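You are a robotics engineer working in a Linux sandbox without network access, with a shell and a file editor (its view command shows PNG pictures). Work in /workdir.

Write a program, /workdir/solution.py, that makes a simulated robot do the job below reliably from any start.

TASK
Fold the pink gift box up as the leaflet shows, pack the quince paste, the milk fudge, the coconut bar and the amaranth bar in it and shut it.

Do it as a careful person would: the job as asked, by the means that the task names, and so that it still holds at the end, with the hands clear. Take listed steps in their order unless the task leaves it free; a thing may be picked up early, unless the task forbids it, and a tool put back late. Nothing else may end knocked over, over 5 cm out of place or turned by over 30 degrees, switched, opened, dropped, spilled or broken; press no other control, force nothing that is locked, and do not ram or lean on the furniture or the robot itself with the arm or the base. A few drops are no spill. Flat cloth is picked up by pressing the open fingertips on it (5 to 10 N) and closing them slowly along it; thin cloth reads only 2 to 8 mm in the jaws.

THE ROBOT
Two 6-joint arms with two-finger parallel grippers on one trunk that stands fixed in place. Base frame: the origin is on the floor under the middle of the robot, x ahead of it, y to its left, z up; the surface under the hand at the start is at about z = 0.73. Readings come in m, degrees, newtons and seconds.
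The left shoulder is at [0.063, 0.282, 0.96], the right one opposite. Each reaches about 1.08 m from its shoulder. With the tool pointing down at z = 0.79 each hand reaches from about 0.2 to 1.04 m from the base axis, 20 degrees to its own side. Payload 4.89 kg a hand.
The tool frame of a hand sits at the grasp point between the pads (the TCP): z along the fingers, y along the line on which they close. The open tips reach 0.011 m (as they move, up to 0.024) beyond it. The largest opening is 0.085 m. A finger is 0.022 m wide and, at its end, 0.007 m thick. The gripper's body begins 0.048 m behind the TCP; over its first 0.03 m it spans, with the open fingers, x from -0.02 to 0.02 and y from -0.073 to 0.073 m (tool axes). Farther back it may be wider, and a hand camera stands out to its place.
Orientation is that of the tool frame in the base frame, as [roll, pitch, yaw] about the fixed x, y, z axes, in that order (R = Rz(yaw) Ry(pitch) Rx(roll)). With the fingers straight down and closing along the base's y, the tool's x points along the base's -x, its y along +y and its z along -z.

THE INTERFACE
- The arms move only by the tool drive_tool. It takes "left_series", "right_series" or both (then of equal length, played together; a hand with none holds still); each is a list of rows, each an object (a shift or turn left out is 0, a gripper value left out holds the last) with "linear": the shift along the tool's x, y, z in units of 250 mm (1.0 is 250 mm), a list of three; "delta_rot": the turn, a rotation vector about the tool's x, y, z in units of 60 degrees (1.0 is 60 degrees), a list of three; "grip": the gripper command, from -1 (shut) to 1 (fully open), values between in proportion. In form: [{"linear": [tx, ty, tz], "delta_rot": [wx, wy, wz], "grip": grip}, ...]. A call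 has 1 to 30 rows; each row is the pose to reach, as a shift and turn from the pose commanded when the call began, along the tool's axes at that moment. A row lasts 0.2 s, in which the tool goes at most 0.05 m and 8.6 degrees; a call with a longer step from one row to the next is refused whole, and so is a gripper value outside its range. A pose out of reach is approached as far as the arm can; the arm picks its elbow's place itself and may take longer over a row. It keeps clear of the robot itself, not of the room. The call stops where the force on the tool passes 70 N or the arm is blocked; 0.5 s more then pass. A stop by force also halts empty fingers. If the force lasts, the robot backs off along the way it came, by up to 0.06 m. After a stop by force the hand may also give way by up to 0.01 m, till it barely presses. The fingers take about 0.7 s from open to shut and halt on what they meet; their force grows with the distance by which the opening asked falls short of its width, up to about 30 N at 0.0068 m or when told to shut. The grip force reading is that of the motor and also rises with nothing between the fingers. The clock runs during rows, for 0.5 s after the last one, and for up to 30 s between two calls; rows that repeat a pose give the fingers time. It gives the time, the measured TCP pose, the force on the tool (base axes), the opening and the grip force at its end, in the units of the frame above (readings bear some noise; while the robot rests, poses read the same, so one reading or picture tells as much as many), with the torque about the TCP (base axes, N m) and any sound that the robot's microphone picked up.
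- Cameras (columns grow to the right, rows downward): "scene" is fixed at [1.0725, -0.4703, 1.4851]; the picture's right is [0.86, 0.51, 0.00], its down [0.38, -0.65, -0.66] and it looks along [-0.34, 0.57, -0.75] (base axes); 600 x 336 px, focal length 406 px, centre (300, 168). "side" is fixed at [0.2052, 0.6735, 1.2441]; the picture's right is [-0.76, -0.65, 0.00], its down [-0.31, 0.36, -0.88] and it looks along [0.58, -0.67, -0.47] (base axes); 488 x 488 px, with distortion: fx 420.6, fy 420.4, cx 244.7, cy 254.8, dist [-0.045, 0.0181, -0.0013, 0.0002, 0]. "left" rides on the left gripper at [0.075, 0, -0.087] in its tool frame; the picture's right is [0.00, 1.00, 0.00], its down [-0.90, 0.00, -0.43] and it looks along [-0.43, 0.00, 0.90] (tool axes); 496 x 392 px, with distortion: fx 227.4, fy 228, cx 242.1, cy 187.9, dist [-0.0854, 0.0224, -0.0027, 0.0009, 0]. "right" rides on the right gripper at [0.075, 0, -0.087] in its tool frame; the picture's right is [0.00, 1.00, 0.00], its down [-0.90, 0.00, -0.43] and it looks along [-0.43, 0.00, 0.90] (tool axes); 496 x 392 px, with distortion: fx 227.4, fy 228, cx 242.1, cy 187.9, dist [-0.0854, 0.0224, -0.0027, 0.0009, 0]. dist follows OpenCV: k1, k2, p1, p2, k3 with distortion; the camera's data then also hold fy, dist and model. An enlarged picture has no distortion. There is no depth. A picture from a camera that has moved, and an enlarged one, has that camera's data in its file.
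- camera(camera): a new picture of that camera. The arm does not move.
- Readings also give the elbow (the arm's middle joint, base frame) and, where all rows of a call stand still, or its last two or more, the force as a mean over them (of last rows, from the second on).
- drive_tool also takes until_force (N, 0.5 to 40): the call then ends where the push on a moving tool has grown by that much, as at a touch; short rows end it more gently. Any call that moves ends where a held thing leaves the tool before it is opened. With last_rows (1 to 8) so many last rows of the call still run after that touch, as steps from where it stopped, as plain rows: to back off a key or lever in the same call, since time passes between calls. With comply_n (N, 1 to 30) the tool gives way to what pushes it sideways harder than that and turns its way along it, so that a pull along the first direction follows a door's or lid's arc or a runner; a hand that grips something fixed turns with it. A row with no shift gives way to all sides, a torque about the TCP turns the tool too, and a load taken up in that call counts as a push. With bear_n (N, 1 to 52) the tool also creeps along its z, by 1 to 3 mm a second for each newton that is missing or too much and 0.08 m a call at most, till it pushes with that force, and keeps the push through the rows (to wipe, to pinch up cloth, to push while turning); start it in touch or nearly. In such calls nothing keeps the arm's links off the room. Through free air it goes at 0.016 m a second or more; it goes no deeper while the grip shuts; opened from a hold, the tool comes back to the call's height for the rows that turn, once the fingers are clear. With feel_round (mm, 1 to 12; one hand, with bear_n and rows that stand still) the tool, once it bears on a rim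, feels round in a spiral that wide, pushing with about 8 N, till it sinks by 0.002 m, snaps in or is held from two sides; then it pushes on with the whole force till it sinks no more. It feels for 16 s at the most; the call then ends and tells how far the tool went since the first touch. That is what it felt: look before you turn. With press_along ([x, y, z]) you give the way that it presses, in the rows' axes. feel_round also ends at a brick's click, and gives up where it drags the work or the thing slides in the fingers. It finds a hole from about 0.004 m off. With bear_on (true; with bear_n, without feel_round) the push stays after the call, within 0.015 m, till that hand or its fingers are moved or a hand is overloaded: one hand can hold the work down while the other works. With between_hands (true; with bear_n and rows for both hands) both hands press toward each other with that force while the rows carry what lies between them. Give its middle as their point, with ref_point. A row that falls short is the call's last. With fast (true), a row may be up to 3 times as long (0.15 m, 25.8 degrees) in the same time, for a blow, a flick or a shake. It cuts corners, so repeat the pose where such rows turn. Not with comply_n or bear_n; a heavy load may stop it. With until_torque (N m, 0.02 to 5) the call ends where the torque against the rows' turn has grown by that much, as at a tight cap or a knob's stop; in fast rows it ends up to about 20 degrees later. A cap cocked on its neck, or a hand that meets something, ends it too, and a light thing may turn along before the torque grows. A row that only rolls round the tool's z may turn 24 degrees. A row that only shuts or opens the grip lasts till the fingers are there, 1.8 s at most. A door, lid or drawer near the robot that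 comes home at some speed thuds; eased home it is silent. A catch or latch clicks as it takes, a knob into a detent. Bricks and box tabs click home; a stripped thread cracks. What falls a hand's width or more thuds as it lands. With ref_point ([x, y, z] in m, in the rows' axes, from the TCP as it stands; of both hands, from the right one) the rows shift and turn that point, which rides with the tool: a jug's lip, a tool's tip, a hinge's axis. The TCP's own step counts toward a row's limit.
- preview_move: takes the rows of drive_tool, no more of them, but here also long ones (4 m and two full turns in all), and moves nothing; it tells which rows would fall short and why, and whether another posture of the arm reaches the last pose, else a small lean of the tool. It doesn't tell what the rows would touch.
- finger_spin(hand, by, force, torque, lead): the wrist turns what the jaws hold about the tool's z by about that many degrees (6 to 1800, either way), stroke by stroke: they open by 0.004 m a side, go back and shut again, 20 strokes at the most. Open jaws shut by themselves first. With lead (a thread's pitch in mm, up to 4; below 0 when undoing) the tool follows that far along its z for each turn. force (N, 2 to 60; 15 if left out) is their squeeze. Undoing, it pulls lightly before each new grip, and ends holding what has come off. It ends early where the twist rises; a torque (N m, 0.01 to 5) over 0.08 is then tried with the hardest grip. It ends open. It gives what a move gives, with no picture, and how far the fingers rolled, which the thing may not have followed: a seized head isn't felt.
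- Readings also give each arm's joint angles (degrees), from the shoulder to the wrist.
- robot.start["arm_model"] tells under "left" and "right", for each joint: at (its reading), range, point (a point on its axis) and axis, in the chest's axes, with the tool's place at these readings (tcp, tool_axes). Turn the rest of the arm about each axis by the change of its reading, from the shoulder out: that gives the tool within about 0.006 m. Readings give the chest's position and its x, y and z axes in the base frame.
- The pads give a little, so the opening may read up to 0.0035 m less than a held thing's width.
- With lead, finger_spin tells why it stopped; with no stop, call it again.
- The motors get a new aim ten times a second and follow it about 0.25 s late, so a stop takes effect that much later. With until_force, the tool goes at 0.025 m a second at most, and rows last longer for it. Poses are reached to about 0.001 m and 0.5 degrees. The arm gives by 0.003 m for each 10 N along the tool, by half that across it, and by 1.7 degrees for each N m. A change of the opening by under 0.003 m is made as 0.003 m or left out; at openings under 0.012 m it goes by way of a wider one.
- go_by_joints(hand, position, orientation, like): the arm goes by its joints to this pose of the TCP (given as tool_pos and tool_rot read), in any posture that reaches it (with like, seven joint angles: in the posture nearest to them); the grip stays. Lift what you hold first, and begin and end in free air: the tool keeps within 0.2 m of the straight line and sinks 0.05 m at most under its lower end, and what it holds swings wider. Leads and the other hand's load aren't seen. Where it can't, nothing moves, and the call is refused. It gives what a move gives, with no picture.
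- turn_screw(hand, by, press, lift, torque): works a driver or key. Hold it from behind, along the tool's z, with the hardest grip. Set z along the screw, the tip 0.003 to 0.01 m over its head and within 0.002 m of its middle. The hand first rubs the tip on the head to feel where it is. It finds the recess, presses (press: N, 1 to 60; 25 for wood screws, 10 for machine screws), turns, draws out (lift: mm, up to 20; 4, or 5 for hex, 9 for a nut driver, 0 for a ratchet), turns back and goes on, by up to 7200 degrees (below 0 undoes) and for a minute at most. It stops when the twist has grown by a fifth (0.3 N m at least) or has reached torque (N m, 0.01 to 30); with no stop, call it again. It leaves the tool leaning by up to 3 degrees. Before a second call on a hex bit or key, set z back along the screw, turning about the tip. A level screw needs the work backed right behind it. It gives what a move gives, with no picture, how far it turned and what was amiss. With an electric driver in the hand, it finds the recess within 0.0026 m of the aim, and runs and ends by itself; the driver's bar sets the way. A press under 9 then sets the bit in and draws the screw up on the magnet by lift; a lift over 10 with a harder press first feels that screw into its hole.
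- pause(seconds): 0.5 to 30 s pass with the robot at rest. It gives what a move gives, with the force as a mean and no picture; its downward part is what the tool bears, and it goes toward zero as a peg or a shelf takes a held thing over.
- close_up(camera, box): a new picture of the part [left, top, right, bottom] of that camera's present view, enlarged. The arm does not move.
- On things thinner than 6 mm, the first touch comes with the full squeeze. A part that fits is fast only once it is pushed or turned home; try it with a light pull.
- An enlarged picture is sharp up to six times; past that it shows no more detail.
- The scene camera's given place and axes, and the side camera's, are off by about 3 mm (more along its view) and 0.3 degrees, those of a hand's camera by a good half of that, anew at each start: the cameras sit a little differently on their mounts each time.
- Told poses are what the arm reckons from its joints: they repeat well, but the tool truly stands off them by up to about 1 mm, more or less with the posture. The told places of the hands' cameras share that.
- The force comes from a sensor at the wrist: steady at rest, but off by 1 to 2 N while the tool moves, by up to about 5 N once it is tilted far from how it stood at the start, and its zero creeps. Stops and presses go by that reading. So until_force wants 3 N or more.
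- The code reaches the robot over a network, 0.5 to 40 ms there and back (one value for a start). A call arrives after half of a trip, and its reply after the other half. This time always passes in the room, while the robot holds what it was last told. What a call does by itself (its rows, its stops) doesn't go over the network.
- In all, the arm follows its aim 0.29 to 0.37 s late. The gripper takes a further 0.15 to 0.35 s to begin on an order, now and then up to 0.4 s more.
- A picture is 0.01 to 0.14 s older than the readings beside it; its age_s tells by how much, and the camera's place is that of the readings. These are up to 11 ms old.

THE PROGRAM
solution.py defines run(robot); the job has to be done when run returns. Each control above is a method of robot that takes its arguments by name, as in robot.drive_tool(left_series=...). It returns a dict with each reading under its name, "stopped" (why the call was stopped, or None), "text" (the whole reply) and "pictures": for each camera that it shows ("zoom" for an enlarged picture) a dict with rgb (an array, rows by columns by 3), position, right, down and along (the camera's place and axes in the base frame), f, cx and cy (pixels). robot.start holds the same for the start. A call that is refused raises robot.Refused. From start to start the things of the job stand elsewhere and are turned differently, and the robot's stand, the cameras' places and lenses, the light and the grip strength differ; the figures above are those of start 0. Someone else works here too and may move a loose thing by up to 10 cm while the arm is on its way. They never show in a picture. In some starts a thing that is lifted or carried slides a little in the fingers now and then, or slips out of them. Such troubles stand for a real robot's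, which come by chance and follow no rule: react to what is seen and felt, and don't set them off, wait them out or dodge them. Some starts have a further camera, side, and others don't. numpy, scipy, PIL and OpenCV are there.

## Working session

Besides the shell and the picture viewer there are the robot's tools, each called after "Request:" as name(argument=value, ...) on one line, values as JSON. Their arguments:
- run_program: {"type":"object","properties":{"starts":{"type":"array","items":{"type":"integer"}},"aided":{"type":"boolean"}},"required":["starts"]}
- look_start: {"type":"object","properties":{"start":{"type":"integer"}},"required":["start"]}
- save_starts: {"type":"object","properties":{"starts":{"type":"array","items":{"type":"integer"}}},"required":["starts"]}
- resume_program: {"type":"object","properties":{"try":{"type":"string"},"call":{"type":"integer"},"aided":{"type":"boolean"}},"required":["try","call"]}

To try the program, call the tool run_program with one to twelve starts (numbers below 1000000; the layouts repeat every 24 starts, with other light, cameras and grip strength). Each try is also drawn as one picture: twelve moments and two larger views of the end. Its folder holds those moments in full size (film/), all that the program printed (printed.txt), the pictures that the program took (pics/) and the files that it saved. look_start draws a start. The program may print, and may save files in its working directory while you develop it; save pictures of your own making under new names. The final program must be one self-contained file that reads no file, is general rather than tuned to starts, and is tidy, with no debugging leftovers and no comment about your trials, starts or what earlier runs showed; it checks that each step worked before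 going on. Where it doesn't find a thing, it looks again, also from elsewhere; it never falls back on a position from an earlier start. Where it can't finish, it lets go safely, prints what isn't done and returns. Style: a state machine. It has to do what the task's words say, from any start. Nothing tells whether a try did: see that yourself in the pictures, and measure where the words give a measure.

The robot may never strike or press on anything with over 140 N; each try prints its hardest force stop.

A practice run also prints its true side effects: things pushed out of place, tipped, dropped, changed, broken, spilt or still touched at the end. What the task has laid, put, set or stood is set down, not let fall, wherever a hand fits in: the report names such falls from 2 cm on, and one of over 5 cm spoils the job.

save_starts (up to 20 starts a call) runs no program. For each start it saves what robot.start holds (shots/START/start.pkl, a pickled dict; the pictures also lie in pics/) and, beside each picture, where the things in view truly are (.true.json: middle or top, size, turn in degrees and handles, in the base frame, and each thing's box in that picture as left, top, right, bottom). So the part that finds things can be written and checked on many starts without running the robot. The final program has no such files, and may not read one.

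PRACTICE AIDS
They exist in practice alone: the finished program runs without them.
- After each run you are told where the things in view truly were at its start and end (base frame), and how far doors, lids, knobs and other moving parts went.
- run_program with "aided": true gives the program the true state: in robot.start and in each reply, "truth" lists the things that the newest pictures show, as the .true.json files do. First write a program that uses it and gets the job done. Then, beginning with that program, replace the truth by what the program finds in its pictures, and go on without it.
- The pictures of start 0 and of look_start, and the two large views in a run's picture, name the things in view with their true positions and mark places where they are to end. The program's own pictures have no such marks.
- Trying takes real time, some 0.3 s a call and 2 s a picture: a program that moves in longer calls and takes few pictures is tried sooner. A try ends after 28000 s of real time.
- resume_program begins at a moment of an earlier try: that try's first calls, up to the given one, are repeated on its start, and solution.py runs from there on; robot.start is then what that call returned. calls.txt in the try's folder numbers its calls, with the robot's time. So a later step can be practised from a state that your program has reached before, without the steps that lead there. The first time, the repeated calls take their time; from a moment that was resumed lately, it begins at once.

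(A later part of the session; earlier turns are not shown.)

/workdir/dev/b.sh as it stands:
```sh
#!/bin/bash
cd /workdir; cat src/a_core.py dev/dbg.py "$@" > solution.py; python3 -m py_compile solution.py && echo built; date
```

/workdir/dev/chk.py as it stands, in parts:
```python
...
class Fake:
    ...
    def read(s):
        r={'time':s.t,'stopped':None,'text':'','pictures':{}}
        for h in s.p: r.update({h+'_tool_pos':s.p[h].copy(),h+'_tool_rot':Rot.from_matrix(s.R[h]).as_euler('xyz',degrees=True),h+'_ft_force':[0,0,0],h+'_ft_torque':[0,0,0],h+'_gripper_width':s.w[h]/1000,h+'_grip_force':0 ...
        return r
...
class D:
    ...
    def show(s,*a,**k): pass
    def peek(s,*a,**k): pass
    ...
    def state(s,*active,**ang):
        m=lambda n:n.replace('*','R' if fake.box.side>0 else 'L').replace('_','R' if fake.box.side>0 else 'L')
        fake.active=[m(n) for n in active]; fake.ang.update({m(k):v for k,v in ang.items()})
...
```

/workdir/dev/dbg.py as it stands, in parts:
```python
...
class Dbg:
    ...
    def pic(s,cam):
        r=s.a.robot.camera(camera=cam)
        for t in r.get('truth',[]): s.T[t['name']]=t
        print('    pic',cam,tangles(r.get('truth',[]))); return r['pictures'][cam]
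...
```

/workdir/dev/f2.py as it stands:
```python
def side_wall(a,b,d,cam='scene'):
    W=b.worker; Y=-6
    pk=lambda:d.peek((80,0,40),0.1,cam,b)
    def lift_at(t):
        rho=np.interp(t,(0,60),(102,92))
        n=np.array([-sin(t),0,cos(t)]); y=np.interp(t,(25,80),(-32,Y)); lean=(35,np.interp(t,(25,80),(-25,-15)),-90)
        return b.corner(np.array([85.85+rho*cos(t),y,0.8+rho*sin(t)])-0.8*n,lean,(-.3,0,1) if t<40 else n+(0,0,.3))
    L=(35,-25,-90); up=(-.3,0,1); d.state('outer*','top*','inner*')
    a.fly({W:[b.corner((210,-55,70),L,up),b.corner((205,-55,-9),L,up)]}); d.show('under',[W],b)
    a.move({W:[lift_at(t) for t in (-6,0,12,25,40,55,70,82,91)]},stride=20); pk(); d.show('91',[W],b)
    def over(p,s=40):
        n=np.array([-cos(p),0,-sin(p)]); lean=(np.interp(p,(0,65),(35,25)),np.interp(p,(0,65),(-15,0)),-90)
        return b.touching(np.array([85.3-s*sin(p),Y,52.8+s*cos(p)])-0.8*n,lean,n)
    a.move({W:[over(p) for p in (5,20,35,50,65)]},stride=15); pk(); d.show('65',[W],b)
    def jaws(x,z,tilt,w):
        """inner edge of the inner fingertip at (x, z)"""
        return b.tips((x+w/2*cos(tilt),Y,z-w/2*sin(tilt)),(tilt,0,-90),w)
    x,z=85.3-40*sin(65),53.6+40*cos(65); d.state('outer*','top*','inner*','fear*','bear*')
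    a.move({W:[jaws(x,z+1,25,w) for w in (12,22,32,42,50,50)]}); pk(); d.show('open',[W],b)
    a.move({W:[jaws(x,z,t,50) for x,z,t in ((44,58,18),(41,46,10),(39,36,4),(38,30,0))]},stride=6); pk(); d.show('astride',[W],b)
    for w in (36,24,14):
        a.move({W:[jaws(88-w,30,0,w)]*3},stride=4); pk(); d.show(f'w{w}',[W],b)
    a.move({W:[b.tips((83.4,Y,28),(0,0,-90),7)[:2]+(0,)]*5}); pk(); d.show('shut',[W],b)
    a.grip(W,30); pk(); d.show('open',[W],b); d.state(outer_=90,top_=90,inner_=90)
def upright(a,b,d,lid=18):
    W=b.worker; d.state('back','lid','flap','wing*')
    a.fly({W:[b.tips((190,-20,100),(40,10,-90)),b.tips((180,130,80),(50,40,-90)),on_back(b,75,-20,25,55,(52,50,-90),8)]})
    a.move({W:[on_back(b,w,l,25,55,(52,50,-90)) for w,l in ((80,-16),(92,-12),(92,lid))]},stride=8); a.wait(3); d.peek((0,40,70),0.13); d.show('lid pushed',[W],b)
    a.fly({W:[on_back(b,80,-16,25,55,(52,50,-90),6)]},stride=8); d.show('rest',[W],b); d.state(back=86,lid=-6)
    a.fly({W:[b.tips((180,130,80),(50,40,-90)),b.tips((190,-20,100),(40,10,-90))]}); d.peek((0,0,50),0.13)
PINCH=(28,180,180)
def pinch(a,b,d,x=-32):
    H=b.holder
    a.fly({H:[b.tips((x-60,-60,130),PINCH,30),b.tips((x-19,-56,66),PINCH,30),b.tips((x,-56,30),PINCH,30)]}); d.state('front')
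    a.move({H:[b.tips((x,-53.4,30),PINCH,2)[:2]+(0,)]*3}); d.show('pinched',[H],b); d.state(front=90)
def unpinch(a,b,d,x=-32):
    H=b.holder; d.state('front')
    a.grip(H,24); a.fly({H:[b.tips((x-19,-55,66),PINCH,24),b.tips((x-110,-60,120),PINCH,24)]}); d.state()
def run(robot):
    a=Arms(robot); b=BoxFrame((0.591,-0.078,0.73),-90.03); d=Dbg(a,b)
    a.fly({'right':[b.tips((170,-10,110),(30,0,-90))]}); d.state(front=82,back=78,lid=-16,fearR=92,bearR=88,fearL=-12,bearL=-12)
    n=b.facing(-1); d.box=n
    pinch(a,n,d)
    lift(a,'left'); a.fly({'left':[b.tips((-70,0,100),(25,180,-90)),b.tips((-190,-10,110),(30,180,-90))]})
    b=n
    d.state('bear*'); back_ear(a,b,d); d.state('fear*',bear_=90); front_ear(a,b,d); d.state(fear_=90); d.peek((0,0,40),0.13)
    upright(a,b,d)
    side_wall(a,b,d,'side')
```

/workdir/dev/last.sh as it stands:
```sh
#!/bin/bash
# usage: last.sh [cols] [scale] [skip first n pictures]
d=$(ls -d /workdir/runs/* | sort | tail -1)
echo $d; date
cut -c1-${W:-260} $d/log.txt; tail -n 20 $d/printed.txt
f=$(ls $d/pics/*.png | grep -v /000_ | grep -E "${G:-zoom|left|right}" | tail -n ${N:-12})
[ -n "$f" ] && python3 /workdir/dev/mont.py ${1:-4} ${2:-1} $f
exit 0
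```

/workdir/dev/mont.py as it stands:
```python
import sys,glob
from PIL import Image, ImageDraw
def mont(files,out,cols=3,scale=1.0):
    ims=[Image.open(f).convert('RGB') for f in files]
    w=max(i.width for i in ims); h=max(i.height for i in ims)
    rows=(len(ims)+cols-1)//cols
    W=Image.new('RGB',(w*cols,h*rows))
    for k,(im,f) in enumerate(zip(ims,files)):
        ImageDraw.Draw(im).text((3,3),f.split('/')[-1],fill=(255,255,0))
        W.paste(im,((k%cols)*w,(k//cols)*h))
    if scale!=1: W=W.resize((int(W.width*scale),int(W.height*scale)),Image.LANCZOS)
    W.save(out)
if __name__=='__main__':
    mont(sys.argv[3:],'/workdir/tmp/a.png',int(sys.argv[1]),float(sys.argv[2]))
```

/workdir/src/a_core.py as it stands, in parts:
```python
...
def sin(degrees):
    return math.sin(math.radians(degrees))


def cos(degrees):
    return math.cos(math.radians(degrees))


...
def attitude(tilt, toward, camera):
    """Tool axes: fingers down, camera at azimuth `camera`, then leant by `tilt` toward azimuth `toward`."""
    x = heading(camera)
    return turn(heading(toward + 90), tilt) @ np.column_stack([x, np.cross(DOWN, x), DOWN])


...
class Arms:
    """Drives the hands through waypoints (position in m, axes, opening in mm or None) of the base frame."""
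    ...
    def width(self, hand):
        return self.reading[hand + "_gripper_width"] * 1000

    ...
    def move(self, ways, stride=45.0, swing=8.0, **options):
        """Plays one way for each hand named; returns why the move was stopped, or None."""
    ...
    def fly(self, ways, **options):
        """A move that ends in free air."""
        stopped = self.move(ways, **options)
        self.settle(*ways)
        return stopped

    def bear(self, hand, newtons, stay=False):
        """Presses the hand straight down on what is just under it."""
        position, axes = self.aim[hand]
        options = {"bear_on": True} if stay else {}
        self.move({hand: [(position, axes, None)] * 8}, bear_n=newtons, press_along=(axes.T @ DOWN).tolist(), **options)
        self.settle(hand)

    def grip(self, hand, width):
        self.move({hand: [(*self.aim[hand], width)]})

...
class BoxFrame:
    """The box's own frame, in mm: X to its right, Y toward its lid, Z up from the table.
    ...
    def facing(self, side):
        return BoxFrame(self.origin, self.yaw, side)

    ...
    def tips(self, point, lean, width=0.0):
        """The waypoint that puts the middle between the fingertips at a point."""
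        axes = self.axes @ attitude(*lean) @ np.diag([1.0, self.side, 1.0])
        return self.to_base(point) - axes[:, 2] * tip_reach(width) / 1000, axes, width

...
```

View /workdir/tmp/a.png

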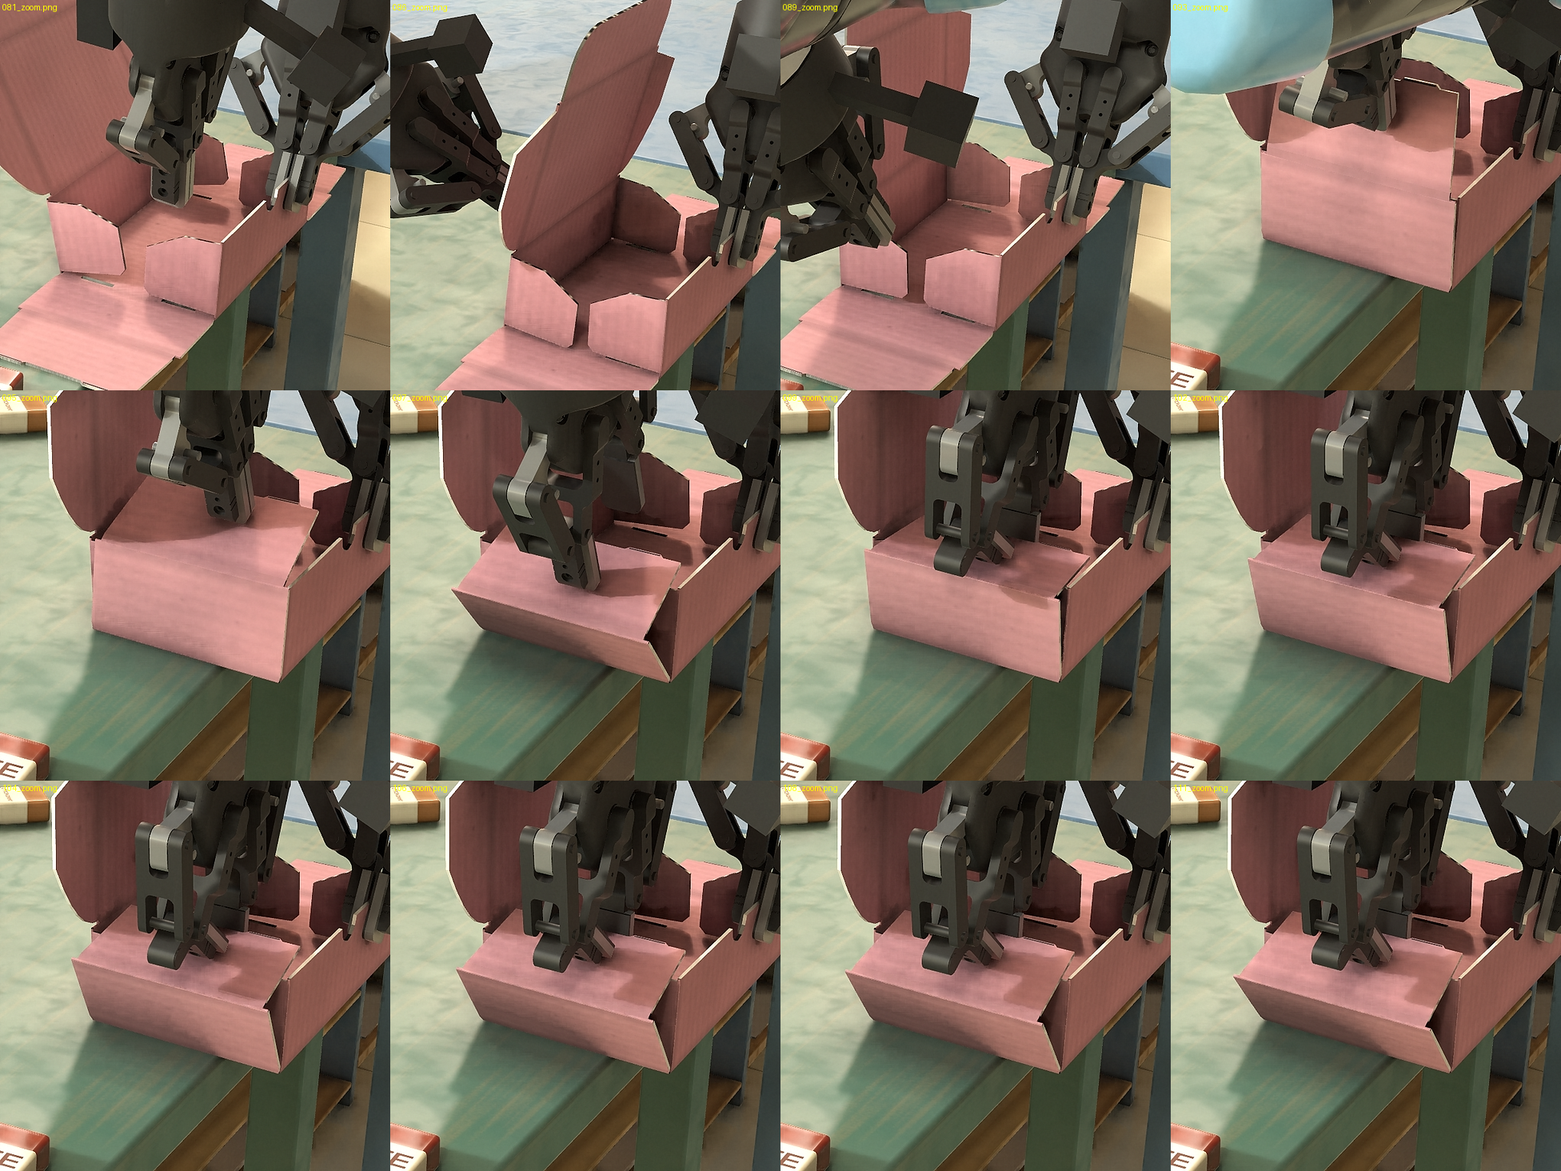

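```bash
cd /workdir; tail -n +42 runs/032_start7/calls.txt | head -32 | paste -sd' ' ; python3 - <<'EOF'
s=open('dev/f2.py').read()
i=s.index('def side_wall'); j=s.index('def upright')
s=s[:i]+'''def side_wall(a,b,d,cam='scene'):
    W=b.worker; Y=-6
    pk=lambda:d.peek((80,0,40),0.1,cam,b)
    def finger(x,y,z,lean,w):
        """middle of the inner fingertip's end at (x, y, z)"""
        across=attitude(*lean)[:,1]; across=across*np.sign(across[0])
        return b.tips(np.array([x,y,z])+across*(w/2+3.2),lean,w)
    def lift_at(t):
        rho=np.interp(t,(0,60),(104,92)); lean=(35,np.interp(t,(25,80),(-25,-10)),-90)
        return finger(85.85+rho*cos(t)+4*sin(t),np.interp(t,(25,80),(-43,Y)),0.8+rho*sin(t)-4*cos(t),lean,np.interp(t,(25,70),(0,54)))
    L=(35,-25,-90); d.state('outer*','top*','inner*')
    a.fly({W:[finger(210,-62,70,L,0),finger(205,-62,-13,L,0)]}); d.show('under',[W],b)
    a.move({W:[lift_at(t) for t in (-5,0,12,25,34,43,52,61,70,80,90)]},stride=20); pk(); d.show('90',[W],b)
    def over(p,s=40):
        lean=(np.interp(p,(0,60,115),(35,20,3)),np.interp(p,(0,65),(-10,0)),-90)
        return finger(85.3-s*sin(p)+3*cos(p),Y,52.8+s*cos(p)+2*sin(p),lean,54)
    d.state('outer*','top*','inner*','fear*','bear*')
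    a.move({W:[over(p) for p in (10,25,40,55,70,85)]},stride=15); pk(); d.show('85',[W],b)
    a.move({W:[over(100,43),over(112,46),finger(38,Y,28,(0,0,-90),54)]},stride=6); pk(); d.show('astride',[W],b)
    for w in (38,26,15):
        a.move({W:[b.tips((88-w/2,Y,28),(0,0,-90),w)]*3},stride=4); pk(); d.show(f'w{w}',[W],b)
    a.move({W:[b.tips((83.4,Y,28),(0,0,-90),7)[:2]+(0,)]*5}); pk(); d.show('shut',[W],b)
    a.grip(W,30); pk(); d.show('open',[W],b); d.state(outer_=90,top_=90,inner_=90)
'''+s[j:s.index('def run')]
open('dev/f2.py','w').write(s)
open('dev/r.py','w').write('''def run(robot):
    a=Arms(robot); b=BoxFrame((0.5915,-0.0788,0.73),-90.03,-1); d=Dbg(a,b)
    d.state(front=90,back=86,lid=2,fearR=92,bearR=88,fearL=92,bearL=88)
    side_wall(a,b,d,'side')
''')
EOF
dev/b.sh dev/f1.py dev/f2.py dev/r.py;  python3 dev/chk.py 9
```

```text
42 91.8 s drive_tool 43 95.5 s drive_tool 44 96.8 s drive_tool 45 97.8 s drive_tool 46 99.7 s drive_tool 47 102.2 s drive_tool 48 102.2 s camera 49 102.2 s close_up 50 106.8 s drive_tool 51 112.3 s pause 52 112.3 s close_up 53 114.8 s drive_tool 54 117.3 s drive_tool 55 120.4 s drive_tool 56 125.9 s pause 57 128.0 s drive_tool 58 128.0 s close_up 59 131.0 s drive_tool 60 133.3 s drive_tool 61 136.8 s pause 62 136.8 s close_up 63 138.5 s drive_tool 64 140.6 s drive_tool 65 140.7 s close_up 66 142.4 s drive_tool 67 146.1 s drive_tool 68 146.1 s close_up 69 147.8 s drive_tool 70 147.8 s close_up 71 149.8 s drive_tool 72 149.8 s close_up 73 152.6 s drive_tool
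built
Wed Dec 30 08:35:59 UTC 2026
calls 9 time 15
```

Request:
resume_program(try="032_start7", call=64, aided=true)

```text
start 7: the program ran to its end; ended at 158 s after 18 calls; force stops 0; side effects: sweets box front is still touched; sweets box left inner is still touched; picture: runs/033_start7/film.png
truly, at the start (base frame, m): pink gift box middle [0.775, -0.052, 0.731], turned -98.0 degrees; quince paste middle [0.608, 0.176, 0.739], turned 96.0 degrees; pink gift box inside top [0.779, -0.052, 0.732], turned -98.0 degrees; milk fudge middle [0.85, -0.25, 0.739], turned -138.0 degrees; coconut bar middle [0.983, -0.207, 0.739], turned 64.0 degrees; amaranth bar middle [0.685, 0.267, 0.739], turned 85.0 degrees; brass wing nut middle [0.79, 0.397, 0.83], turned -90.0 degrees; pink gift box right front ear middle [0.683, -0.146, 0.731], turned to -0.0 degrees (shut 90.0, open 0.0); pink gift box right inner wall middle [0.751, -0.218, 0.731], turned to 0.0 degrees (shut 90.0, open 0.0); pink gift box right wall top middle [0.755, -0.191, 0.731], turned to 0.0 degrees (shut 90.0, open 0.0); pink gift box right outer wall middle [0.759, -0.163, 0.731], turned to -0.0 degrees (shut 90.0, open 0.0); mill bridge middle [0.79, 0.461, 0.819], turned -90.0 degrees; pink gift box left front ear middle [0.714, 0.065, 0.731], turned to -0.0 degrees (shut 90.0, open 0.0); pink gift box front wall middle [0.697, -0.04, 0.731], turned to 0.0 degrees (shut 90.0, open 0.0); pink gift box left inner wall middle [0.8, 0.114, 0.731], turned to 0.0 degrees (shut 90.0, open 0.0); pink gift box left wall top middle [0.796, 0.087, 0.731], turned to 0.0 degrees (shut 90.0, open 0.0)
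truly, at the end (base frame, m): pink gift box middle [0.592, -0.079, 0.731], turned -90.0 degrees; quince paste middle [0.608, 0.176, 0.739], turned 96.0 degrees; pink gift box inside top [0.596, -0.079, 0.732], turned -90.0 degrees; milk fudge middle [0.85, -0.24, 0.739], turned -138.0 degrees; coconut bar middle [0.983, -0.207, 0.739], turned 64.0 degrees; amaranth bar middle [0.685, 0.267, 0.739], turned 85.0 degrees; pink gift box left wall top middle [0.592, 0.006, 0.783], turned to 87.6 degrees (shut 90.0, open 0.0); pink gift box left inner wall middle [0.592, -0.01, 0.762], turned to 60.5 degrees (shut 90.0, open 0.0); pink gift box left outer wall middle [0.592, 0.008, 0.757], turned to 88.3 degrees (shut 90.0, open 0.0); pink gift box left front ear middle [0.562, 0.005, 0.755], turned to 89.4 degrees (shut 90.0, open 0.0); pink gift box left back ear middle [0.624, 0.005, 0.757], turned to 89.3 degrees (shut 90.0, open 0.0); pink gift box front wall middle [0.538, -0.079, 0.757], turned to 90.0 degrees (shut 90.0, open 0.0); pink gift box right front ear middle [0.561, -0.161, 0.755], turned to 92.2 degrees (shut 90.0, open 0.0); pink gift box left lid wing middle [0.652, 0.018, 0.837], turned to -1.1 degrees (shut 90.0, open 0.0); pink gift box right back ear middle [0.624, -0.163, 0.757], turned to 88.0 degrees (shut 90.0, open 0.0); pink gift box right outer wall middle [0.592, -0.191, 0.731], turned to 0.3 degrees (shut 90.0, open 0.0)
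truly, parts that move: pink gift box right front ear turns from 90 (shut) to 0 (open) degrees: -0 at the start, -0 to 92.2 on the way, 92.2 at the end; pink gift box right inner wall turns from 90 (shut) to 0 (open) degrees: 0 at the start, 0 to 0 on the way, -0 at the end; pink gift box right wall top turns from 90 (shut) to 0 (open) degrees: 0 at the start, 0 to 0.1 on the way, 0.1 at the end; pink gift box right outer wall turns from 90 (shut) to 0 (open) degrees: -0 at the start, -0 to 0.3 on the way, 0.3 at the end; pink gift box left front ear turns from 90 (shut) to 0 (open) degrees: -0 at the start, -12.2 to 160.1 on the way, 89.4 at the end; pink gift box front wall turns from 90 (shut) to 0 (open) degrees: 0 at the start, 0 to 92 on the way, 90 at the end; pink gift box left inner wall turns from 90 (shut) to 0 (open) degrees: 0 at the start, 0 to 75.2 on the way, 60.5 at the end; pink gift box left wall top turns from 90 (shut) to 0 (open) degrees: 0 at the start, 0 to 102.5 on the way, 87.6 at the end
```

```bash
cd /workdir; N=8 W=230 dev/last.sh 4 0.8
```

```text
/workdir/runs/033_start7
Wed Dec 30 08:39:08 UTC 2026
[142.3] under | l t=[208.1 -62.2 -14.3] e=[0. 0. 0.] F=[-1.2 -0.1  1.4] box 592,-79,1,-90 fw=90.1 rfe=92.2 rbe=88 bw=85.2 lfe=93.6 
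    peek box 592,-79,1,-90 liw=6.9 fw=89.9 lwt=8.5 rfe=92.2 low=82.9 lfe=93.6 lbe=88.5 rbe=88 bw=84.9
[145.9] 90 | l t=[115.4  -5.2  75.7] e=[ 0.7 -0.2 -0.1] F=[ 1.5 -0.8  1. ] w=54.1/0.1 box 592,-79,1,-90 liw=6.9 fw=89.9 lwt=8.5 rfe=92.2 low=82.9 llw=-1.1 lfe=93.6 lbe=88.5 rbe=88 
    peek box 592,-79,1,-90 lwt=71.3 liw=12.8 low=90.5 fw=89.9 lfe=93.6 rfe=92.2 lbe=90.9 llw=-1.1 rbe=88
[147.8] 85 | l t=[75.6 -5.5 52.8] e=[0.4 0.6 0.9] F=[0.6 0.1 2.1] w=54.1/0.3 box 592,-79,1,-90 lwt=71.3 liw=12.8 low=90.5 fw=89.9 lfe=93.6 rfe=92.2 lbe=90.9 rbe=88 l=1.9 
    peek box 592,-79,1,-90 liw=19.7 lwt=101.2 low=90.5 lfe=93.6 lbe=89.9 fw=90 rfe=92.2 llw=-1.1 bw=85.5 rbe=88
[149.8] astride | l t=[68.1 -5.6 28.7] e=[-0.1  0.4  0.6] F=[0.3 0.2 2.1] w=54.1/0.1 box 592,-79,1,-90 liw=19.7 lwt=101.1 low=90.5 lfe=93.6 lbe=89.9 fw=90 rfe=92.2 llw=-1.1 bw=85.5 rbe=88 
    peek box 592,-78,1,-90 lwt=101.8 liw=25.5 low=90.3 lfe=93.3 lbe=89.8 fw=89.9 rfe=92.2 llw=-1.1 bw=85.7 rbe=88
[151.1] w38 | l t=[69.1 -5.  28. ] e=[ 0.1  1.  -0.1] F=[-0.6 -0.1  1.1] w=38.4/0.2 box 592,-78,1,-90 lwt=101.8 liw=25.5 low=90.3 lfe=93.3 lbe=89.8 fw=89.9 rfe=92.2 llw=-1.1 bw=85.7 rbe=88 
    peek box 592,-78,1,-90 lwt=102.5 liw=39.7 low=90.3 lfe=92.7 lbe=89.8 fw=90 rfe=92.2 llw=-1.1 rbe=88 bw=85.9
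[152.7] w26 | l t=[74.7 -5.3 27.3] e=[-0.3  0.7 -0.6] F=[-2.5  0.3  0.4] w=25.0/0.9 box 592,-78,1,-90 lwt=102.5 liw=39.7 low=90.3 lfe=92.7 lbe=89.8 fw=90 rfe=92.2 llw=-1.1 rbe=88 bw=85.9 
    peek box 592,-78,1,-90 lwt=102.3 liw=58.6 low=90.2 lfe=91.9 lbe=89.7 fw=90 rfe=92.2 llw=-1.1 rbe=88
[154.2] w15 | l t=[80.4 -5.5 27.7] e=[-0.   0.5 -0.3] F=[-2.5  0.  -0.1] w=15.4/1.1 box 592,-78,1,-90 lwt=102.3 liw=58.5 low=90.2 lfe=92 lbe=89.7 fw=90 rfe=92.2 llw=-1.1 rbe=88 
    peek box 592,-77,1,-90 lwt=91.3 liw=75.2 low=89.1 lfe=89.4 lbe=89.4 fw=90 rfe=92.2 llw=-1.1 rbe=88 row=0.3
[155.9] shut | l t=[82.5 -5.4 28.2] e=[-0.6  0.6  0.2] F=[-3.8 -0.6  1.1] w=12.5/22.5 box 592,-77,1,-90 lwt=91.3 liw=75.2 low=89.1 lfe=89.4 lbe=89.4 fw=90 rfe=92.2 llw=-1.1 rbe=88 row=0.3 
    peek box 592,-79,1,-90 lwt=87.6 liw=60.5 low=88.3 lfe=89.4 lbe=89.3 fw=90 rfe=92.2 llw=-1.1 rbe=88 row=0.3
[158.1] open | l t=[81.9 -5.1 29.5] e=[-1.   0.9  0.6] F=[-0.4  0.4  1.1] w=30.1/0.3 box 592,-79,1,-90 lwt=87.6 liw=60.5 low=88.3 lfe=89.4 lbe=89.3 fw=90 rfe=92.2 llw=-1.1 rbe=88 row=0.3 
```

View /workdir/tmp/a.png

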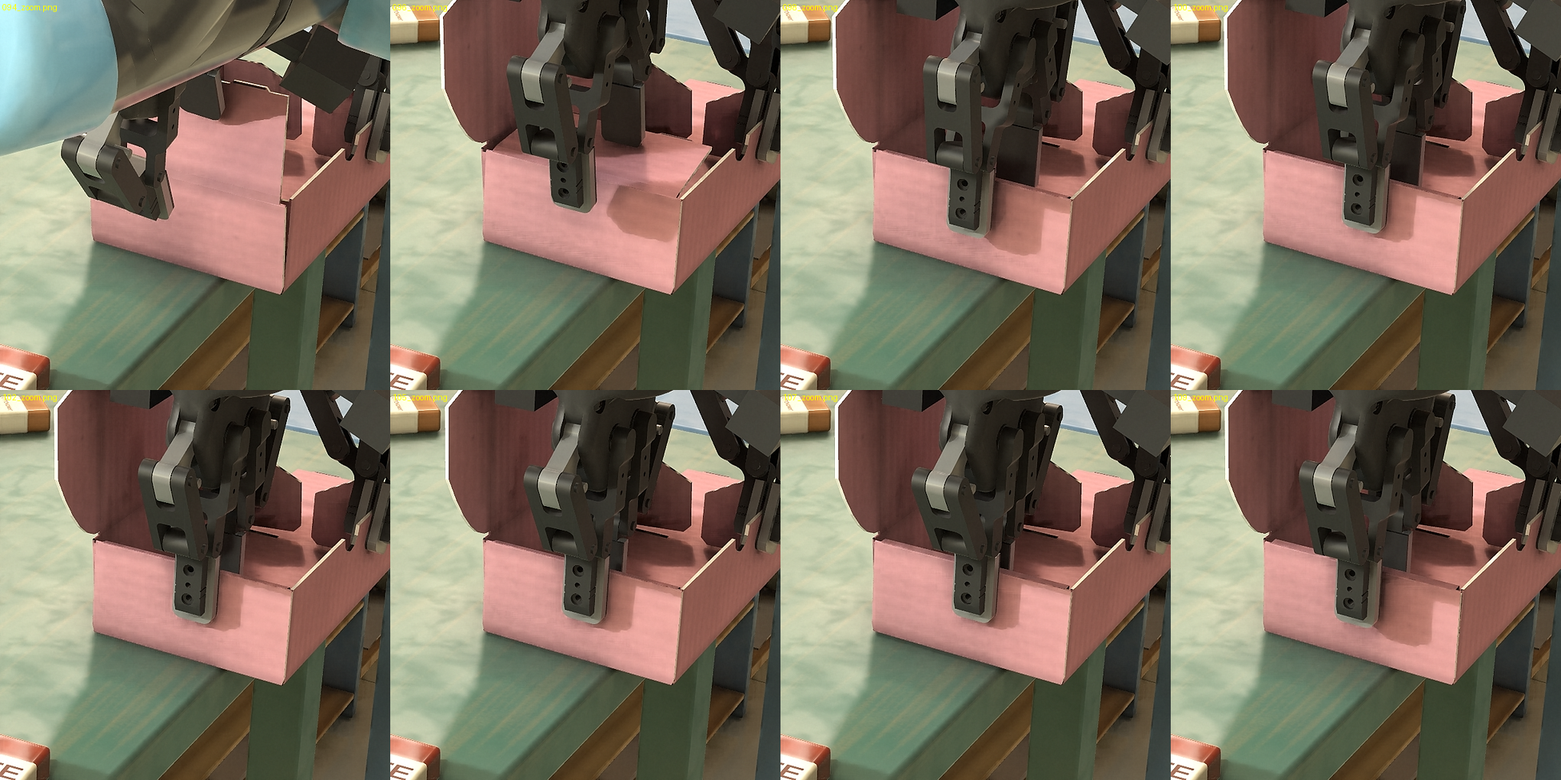

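```bash
cd /workdir; tail -n +65 runs/033_start7/calls.txt | paste -sd' ' ; cat > dev/r.py <<'EOF'
def run(robot):
    a=Arms(robot); b=BoxFrame((0.5915,-0.0782,0.73),-90.03,-1); d=Dbg(a,b); W=b.worker; Y=-6
    pk=lambda:d.peek((80,0,40),0.1,'side',b)
    pk()
    a.move({W:[b.tips((87.5-17,Y,22),(0,0,-90),34),b.tips((87.5-17,Y,8),(0,0,-90),34)]},stride=5); d.show('low',[W],b)
    a.move({W:[b.tips((87.5-11,Y,8),(0,0,-90),22)]*3},stride=4); d.show('22',[W],b)
    a.move({W:[b.tips((81,Y,8),(0,0,-90),10)[:2]+(0,)]*8}); pk(); d.show('shut',[W],b)
    if a.width(W)>8.5:
        for t in (4,8,12,4,0):
            a.move({W:[b.tips((87-a.width(W)/2,Y,8),(t,0,-90),10)[:2]+(0,)]*3}); d.show(f'roll{t}',[W],b)
    a.grip(W,30); pk(); d.show('open',[W],b)
    a.fly({W:[b.tips((80,Y,70),(0,0,-90),30),b.tips((60,-20,90),(20,0,0),30)]}); d.pic(W); pk()
EOF
dev/b.sh dev/f1.py dev/f2.py dev/r.py
```

```text
65 142.3 s drive_tool 66 145.9 s drive_tool 67 145.9 s camera 68 145.9 s close_up 69 147.8 s drive_tool 70 147.9 s close_up 71 149.8 s drive_tool 72 149.8 s close_up 73 151.1 s drive_tool 74 151.1 s close_up 75 152.7 s drive_tool 76 152.7 s close_up 77 154.2 s drive_tool 78 154.2 s close_up 79 155.9 s drive_tool 80 155.9 s close_up 81 158.1 s drive_tool 82 158.1 s close_up
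built
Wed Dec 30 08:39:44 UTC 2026
```

Request:
resume_program(try="033_start7", call=73, aided=true)

```text
start 7: the program ran to its end; ended at 163 s after 11 calls; force stops 0; side effects: sweets box front is still touched; picture: runs/034_start7/film.png
truly, at the start (base frame, m): pink gift box middle [0.775, -0.052, 0.731], turned -98.0 degrees; quince paste middle [0.608, 0.176, 0.739], turned 96.0 degrees; pink gift box inside top [0.779, -0.052, 0.732], turned -98.0 degrees; milk fudge middle [0.85, -0.25, 0.739], turned -138.0 degrees; coconut bar middle [0.983, -0.207, 0.739], turned 64.0 degrees; amaranth bar middle [0.685, 0.267, 0.739], turned 85.0 degrees; brass wing nut middle [0.79, 0.397, 0.83], turned -90.0 degrees; pink gift box right front ear middle [0.683, -0.146, 0.731], turned to -0.0 degrees (shut 90.0, open 0.0); pink gift box right inner wall middle [0.751, -0.218, 0.731], turned to 0.0 degrees (shut 90.0, open 0.0); pink gift box right wall top middle [0.755, -0.191, 0.731], turned to 0.0 degrees (shut 90.0, open 0.0); pink gift box right outer wall middle [0.759, -0.163, 0.731], turned to -0.0 degrees (shut 90.0, open 0.0); mill bridge middle [0.79, 0.461, 0.819], turned -90.0 degrees; pink gift box left front ear middle [0.714, 0.065, 0.731], turned to -0.0 degrees (shut 90.0, open 0.0); pink gift box front wall middle [0.697, -0.04, 0.731], turned to 0.0 degrees (shut 90.0, open 0.0); pink gift box left inner wall middle [0.8, 0.114, 0.731], turned to 0.0 degrees (shut 90.0, open 0.0); pink gift box left wall top middle [0.796, 0.087, 0.731], turned to 0.0 degrees (shut 90.0, open 0.0)
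truly, at the end (base frame, m): pink gift box middle [0.592, -0.079, 0.731], turned -90.0 degrees; quince paste middle [0.608, 0.176, 0.739], turned 96.0 degrees; pink gift box inside top [0.596, -0.079, 0.732], turned -90.0 degrees; milk fudge middle [0.85, -0.24, 0.739], turned -138.0 degrees; coconut bar middle [0.983, -0.207, 0.739], turned 64.0 degrees; amaranth bar middle [0.685, 0.267, 0.739], turned 85.0 degrees; pink gift box front wall middle [0.538, -0.079, 0.757], turned to 90.0 degrees (shut 90.0, open 0.0); pink gift box right front ear middle [0.561, -0.161, 0.755], turned to 92.2 degrees (shut 90.0, open 0.0); pink gift box left wall top middle [0.592, 0.005, 0.783], turned to 82.1 degrees (shut 90.0, open 0.0); pink gift box left lid wing middle [0.652, 0.018, 0.837], turned to -1.1 degrees (shut 90.0, open 0.0); pink gift box left inner wall middle [0.592, 0.002, 0.758], turned to 97.0 degrees (shut 90.0, open 0.0); pink gift box left front ear middle [0.562, 0.005, 0.755], turned to 89.5 degrees (shut 90.0, open 0.0); pink gift box left outer wall middle [0.592, 0.007, 0.757], turned to 89.5 degrees (shut 90.0, open 0.0); pink gift box right back ear middle [0.624, -0.163, 0.757], turned to 87.9 degrees (shut 90.0, open 0.0); pink gift box left back ear middle [0.624, 0.005, 0.757], turned to 89.4 degrees (shut 90.0, open 0.0); pink gift box right outer wall middle [0.592, -0.191, 0.731], turned to 0.2 degrees (shut 90.0, open 0.0)
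truly, parts that move: pink gift box right front ear turns from 90 (shut) to 0 (open) degrees: -0 at the start, -0 to 92.2 on the way, 92.2 at the end; pink gift box right inner wall turns from 90 (shut) to 0 (open) degrees: 0 at the start, 0 to 0 on the way, 0 at the end; pink gift box right wall top turns from 90 (shut) to 0 (open) degrees: 0 at the start, 0 to 0.1 on the way, 0.1 at the end; pink gift box right outer wall turns from 90 (shut) to 0 (open) degrees: -0 at the start, -0 to 0.2 on the way, 0.2 at the end; pink gift box left front ear turns from 90 (shut) to 0 (open) degrees: -0 at the start, -0 to 93.6 on the way, 89.5 at the end; pink gift box front wall turns from 90 (shut) to 0 (open) degrees: 0 at the start, 0 to 90.4 on the way, 90 at the end; pink gift box left inner wall turns from 90 (shut) to 0 (open) degrees: 0 at the start, 0 to 107 on the way, 97 at the end; pink gift box left wall top turns from 90 (shut) to 0 (open) degrees: 0 at the start, 0 to 102.1 on the way, 82.1 at the end
```

```bash
cd /workdir; N=4 W=230 dev/last.sh 4 0.9
```

```text
/workdir/runs/034_start7
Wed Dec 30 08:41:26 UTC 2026
    peek box 592,-78,1,-90 lwt=101.8 liw=25.5 low=90.3 lfe=93.3 lbe=89.8 fw=89.9 rfe=92.2 llw=-1.1 bw=85.8 rbe=88
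[153.6] low | l t=[70.4 -6.5  8.8] e=[-0.  -0.5  0.7] F=[-0.3  0.   1. ] w=35.5/0.2 box 592,-78,1,-90 liw=44.7 low=90.4 lwt=102.1 lfe=92.8 lbe=89.8 fw=90 rfe=92.2 bw=86 rbe=88 
[155.1] 22 | l t=[76.9 -6.6  8.2] e=[ 0.4 -0.6  0.2] F=[-1.1  0.2  1. ] w=20.8/0.1 box 592,-78,1,-90 liw=62 low=89.2 lwt=100.4 lfe=89.8 lbe=89.4 fw=90.4 rfe=92.2 rbe=88 bw=86 
    peek box 592,-80,1,-90 liw=107 low=90 lwt=73.3 lfe=89.5 lbe=89.5 fw=90 rfe=92.2 rbe=87.9 llw=-1.1
[157.4] shut | l t=[82.3 -5.8  8.4] e=[1.3 0.2 0.4] F=[2.3 1.1 1.8] w=6.4/22.8 box 592,-80,1,-90 liw=107 low=90 lwt=73.3 lfe=89.5 lbe=89.5 fw=90 rfe=92.2 rbe=87.9 llw=-1.1 
    peek box 592,-79,1,-90 liw=97.9 low=89.5 lwt=81.3 lfe=89.5 lbe=89.4 fw=90 rfe=92.2 rbe=87.9 llw=-1.1
[158.9] open | l t=[81.2 -6.2  9.4] e=[ 0.2 -0.2  0.5] F=[-0.8 -0.3  0. ] w=30.4/0.1 box 592,-79,1,-90 liw=97.9 low=89.5 lwt=81.3 lfe=89.5 lbe=89.4 fw=90 rfe=92.2 rbe=87.9 llw=-1.1 
    pic left box 592,-79,1,-90 fw=90 rfe=92.2 lwt=82.1 llw=-1.1 liw=97 lfe=89.5 low=89.5 rbe=87.9 lbe=89.4
    peek box 592,-79,1,-90 fw=90 rfe=92.2 lwt=82.1 llw=-1.1 liw=97 lfe=89.5 low=89.5 rbe=87.9 lbe=89.4
```

View /workdir/tmp/a.png

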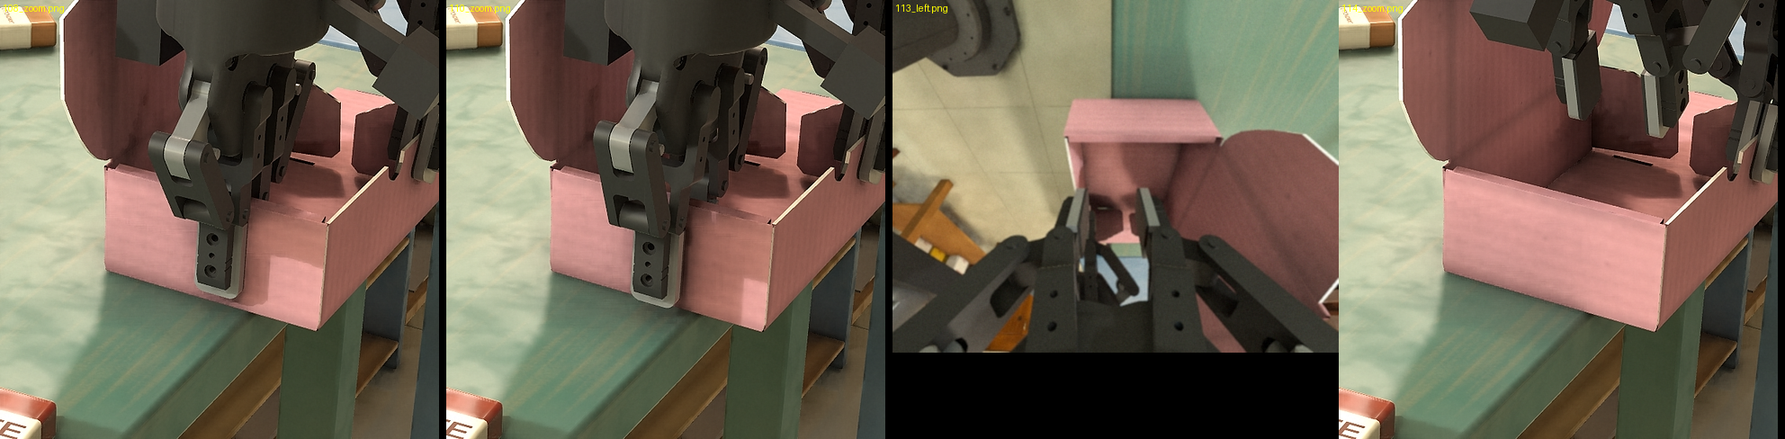

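```bash
cd /workdir; tail -n +74 runs/034_start7/calls.txt | paste -sd' ' ; python3 - <<'EOF'
s=open('dev/f2.py').read()
i=s.index("    a.move({W:[over(100,43)"); j=s.index('def upright')
s=s[:i]+'''    a.move({W:[over(100,43),over(112,46),finger(38,Y,28,(0,0,-90),54)]+[b.tips((87.5-w/2,Y,z),(0,0,-90),w) for w,z in ((46,26),(40,22),(34,16),(28,10),(22,8),(22,8))]},stride=6); d.show('astride',[W],b)
    a.move({W:[b.tips((82.5,Y,8),(0,0,-90),10)[:2]+(0,)]*5}); pk(); d.show('shut',[W],b)
    seat(a,b,d)
    d.state(outer_=90,top_=90,inner_=90)
def seat(a,b,d,cam='side'):
    W=b.worker; Y=-6
    pk=lambda:d.peek((80,0,40),0.1,cam,b)
    a.move({W:[b.tips((83.4,Y,8),(0,0,-90),14)]*2}); d.show('eased',[W],b)
    a.fly({W:[b.tips((83.4,Y,62),(0,0,-90),14)]},stride=25)
    a.fly({W:[b.tips((83,Y,58),(0,0,-90),0)]*2}); pk()
    a.bear(W,15); d.show('pressed',[W],b)
    a.fly({W:[b.tips((83,Y,75),(0,0,-90),0)]}); pk()
'''+s[j:]
open('dev/f2.py','w').write(s)
open('dev/r.py','w').write('''def run(robot):
    a=Arms(robot); b=BoxFrame((0.5918,-0.0788,0.73),-90.03,-1); d=Dbg(a,b)
    d.state(front=90,back=86,lid=2,fearR=92,bearR=88,fearL=92,bearL=88)
    seat(a,b,d); d.state(outer_=90,top_=90,inner_=90)
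    n=b.facing(1)
    unpinch(a,b,d); d.box=n
    pinch(a,n,d)
    a.fly({'right':[n.tips((190,-60,110),(35,-25,-90))]})
    side_wall(a,n,d,'scene')
''')
EOF
dev/b.sh dev/f1.py dev/f2.py dev/r.py;  python3 dev/chk.py 9
```

```text
74 151.1 s camera 75 151.2 s close_up 76 153.6 s drive_tool 77 155.1 s drive_tool 78 157.4 s drive_tool 79 157.4 s close_up 80 158.9 s drive_tool 81 159.0 s close_up 82 162.5 s drive_tool 83 162.5 s camera 84 162.5 s close_up
built
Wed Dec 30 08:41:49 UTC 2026
1 seat:311 N=8 l:bearL 3(6, pad); l:fearL -4(6, pad)
2 seat:312 N=3 l:fearL 4(0, pad); l:bearL 5(0, pad)
11 side_wall:297 N=4 r:table -2(3, link)
12 side_wall:298 N=14 r:table -1(0, link)
calls 20 time 35
```

```bash
cd /workdir; cat >> dev/f2.py <<'EOF'
def slide(a,b,d,n,x=-32):
    H=b.holder; d.state(*'front back lid flap fearR fearL bearR bearL outerR outerL topR topL innerR innerL wingR wingL'.split())
    a.move({H:[n.tips((x,-53.4,30),PINCH,2)[:2]+(0,)]},stride=15); d.box=n; d.show('slid',[H],n); d.state()
    return n
EOF
cat > dev/r.py <<'EOF'
def run(robot):
    a=Arms(robot); b=BoxFrame((0.5918,-0.0788,0.73),-90.03,-1); d=Dbg(a,b)
    d.state(front=90,back=86,lid=2,fearR=92,bearR=88,fearL=92,bearL=88)
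    seat(a,b,d); d.state(outer_=90,top_=90,inner_=90)
    n=b.facing(1)
    unpinch(a,b,d); d.box=n
    pinch(a,n,d)
    n=slide(a,n,d,BoxFrame((0.5918,-0.03,0.73),-90.03,1))
    a.fly({'right':[n.tips((190,-60,110),(35,-25,-90))]})
    side_wall(a,n,d,'scene')
EOF
dev/b.sh dev/f1.py dev/f2.py dev/r.py;  python3 dev/chk.py 9
```

```text
built
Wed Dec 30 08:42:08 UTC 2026
1 seat:311 N=8 l:bearL 3(6, pad); l:fearL -4(6, pad)
2 seat:312 N=3 l:fearL 4(0, pad); l:bearL 5(0, pad)
calls 21 time 36
```

Request:
resume_program(try="034_start7", call=78, aided=true)

```text
start 7: the program ran to its end; ended at 199 s after 30 calls; force stops 0; side effects: sweets box front is still touched; picture: runs/035_start7/film.png
truly, at the start (base frame, m): pink gift box middle [0.775, -0.052, 0.731], turned -98.0 degrees; quince paste middle [0.608, 0.176, 0.739], turned 96.0 degrees; pink gift box inside top [0.779, -0.052, 0.732], turned -98.0 degrees; milk fudge middle [0.85, -0.25, 0.739], turned -138.0 degrees; coconut bar middle [0.983, -0.207, 0.739], turned 64.0 degrees; amaranth bar middle [0.685, 0.267, 0.739], turned 85.0 degrees; brass wing nut middle [0.79, 0.397, 0.83], turned -90.0 degrees; pink gift box right front ear middle [0.683, -0.146, 0.731], turned to -0.0 degrees (shut 90.0, open 0.0); pink gift box right inner wall middle [0.751, -0.218, 0.731], turned to 0.0 degrees (shut 90.0, open 0.0); pink gift box right wall top middle [0.755, -0.191, 0.731], turned to 0.0 degrees (shut 90.0, open 0.0); pink gift box right outer wall middle [0.759, -0.163, 0.731], turned to -0.0 degrees (shut 90.0, open 0.0); mill bridge middle [0.79, 0.461, 0.819], turned -90.0 degrees; pink gift box left front ear middle [0.714, 0.065, 0.731], turned to -0.0 degrees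 (shut 90.0, open 0.0); pink gift box front wall middle [0.697, -0.04, 0.731], turned to 0.0 degrees (shut 90.0, open 0.0); pink gift box left inner wall middle [0.8, 0.114, 0.731], turned to 0.0 degrees (shut 90.0, open 0.0); pink gift box left wall top middle [0.796, 0.087, 0.731], turned to 0.0 degrees (shut 90.0, open 0.0)
truly, at the end (base frame, m): pink gift box middle [0.592, -0.03, 0.731], turned -90.0 degrees; quince paste middle [0.608, 0.176, 0.739], turned 96.0 degrees; pink gift box inside top [0.596, -0.03, 0.732], turned -90.0 degrees; milk fudge middle [0.85, -0.24, 0.739], turned -138.0 degrees; coconut bar middle [0.983, -0.207, 0.739], turned 64.0 degrees; amaranth bar middle [0.685, 0.267, 0.739], turned 85.0 degrees; pink gift box right wall top middle [0.593, -0.113, 0.783], turned to 91.6 degrees (shut 90.0, open 0.0); pink gift box front wall middle [0.539, -0.03, 0.757], turned to 90.0 degrees (shut 90.0, open 0.0); pink gift box left front ear middle [0.562, 0.054, 0.755], turned to 89.5 degrees (shut 90.0, open 0.0); pink gift box right lid wing middle [0.646, -0.126, 0.837], turned to 0.6 degrees (shut 90.0, open 0.0); pink gift box right inner wall middle [0.593, -0.111, 0.757], turned to 88.8 degrees (shut 90.0, open 0.0); pink gift box right outer wall middle [0.593, -0.116, 0.757], turned to 89.5 degrees (shut 90.0, open 0.0); pink gift box left wall top middle [0.592, 0.054, 0.783], turned to 90.4 degrees (shut 90.0, open 0.0); pink gift box left inner wall middle [0.592, 0.052, 0.758], turned to 90.0 degrees (shut 90.0, open 0.0); pink gift box right front ear middle [0.562, -0.113, 0.755], turned to 89.5 degrees (shut 90.0, open 0.0); pink gift box left outer wall middle [0.592, 0.056, 0.757], turned to 89.5 degrees (shut 90.0, open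 0.0)
truly, parts that move: pink gift box right front ear turns from 90 (shut) to 0 (open) degrees: -0 at the start, -0 to 92.2 on the way, 89.5 at the end; pink gift box right inner wall turns from 90 (shut) to 0 (open) degrees: 0 at the start, 0 to 106.5 on the way, 88.8 at the end; pink gift box right wall top turns from 90 (shut) to 0 (open) degrees: 0 at the start, 0 to 102.9 on the way, 91.6 at the end; pink gift box right outer wall turns from 90 (shut) to 0 (open) degrees: -0 at the start, -0 to 90.5 on the way, 89.5 at the end; pink gift box left front ear turns from 90 (shut) to 0 (open) degrees: -0 at the start, -0 to 93.3 on the way, 89.5 at the end; pink gift box front wall turns from 90 (shut) to 0 (open) degrees: 0 at the start, 0 to 90.4 on the way, 90 at the end; pink gift box left inner wall turns from 90 (shut) to 0 (open) degrees: 0 at the start, 0 to 107 on the way, 90 at the end; pink gift box left wall top turns from 90 (shut) to 0 (open) degrees: 0 at the start, 0 to 102.1 on the way, 90.4 at the end
```

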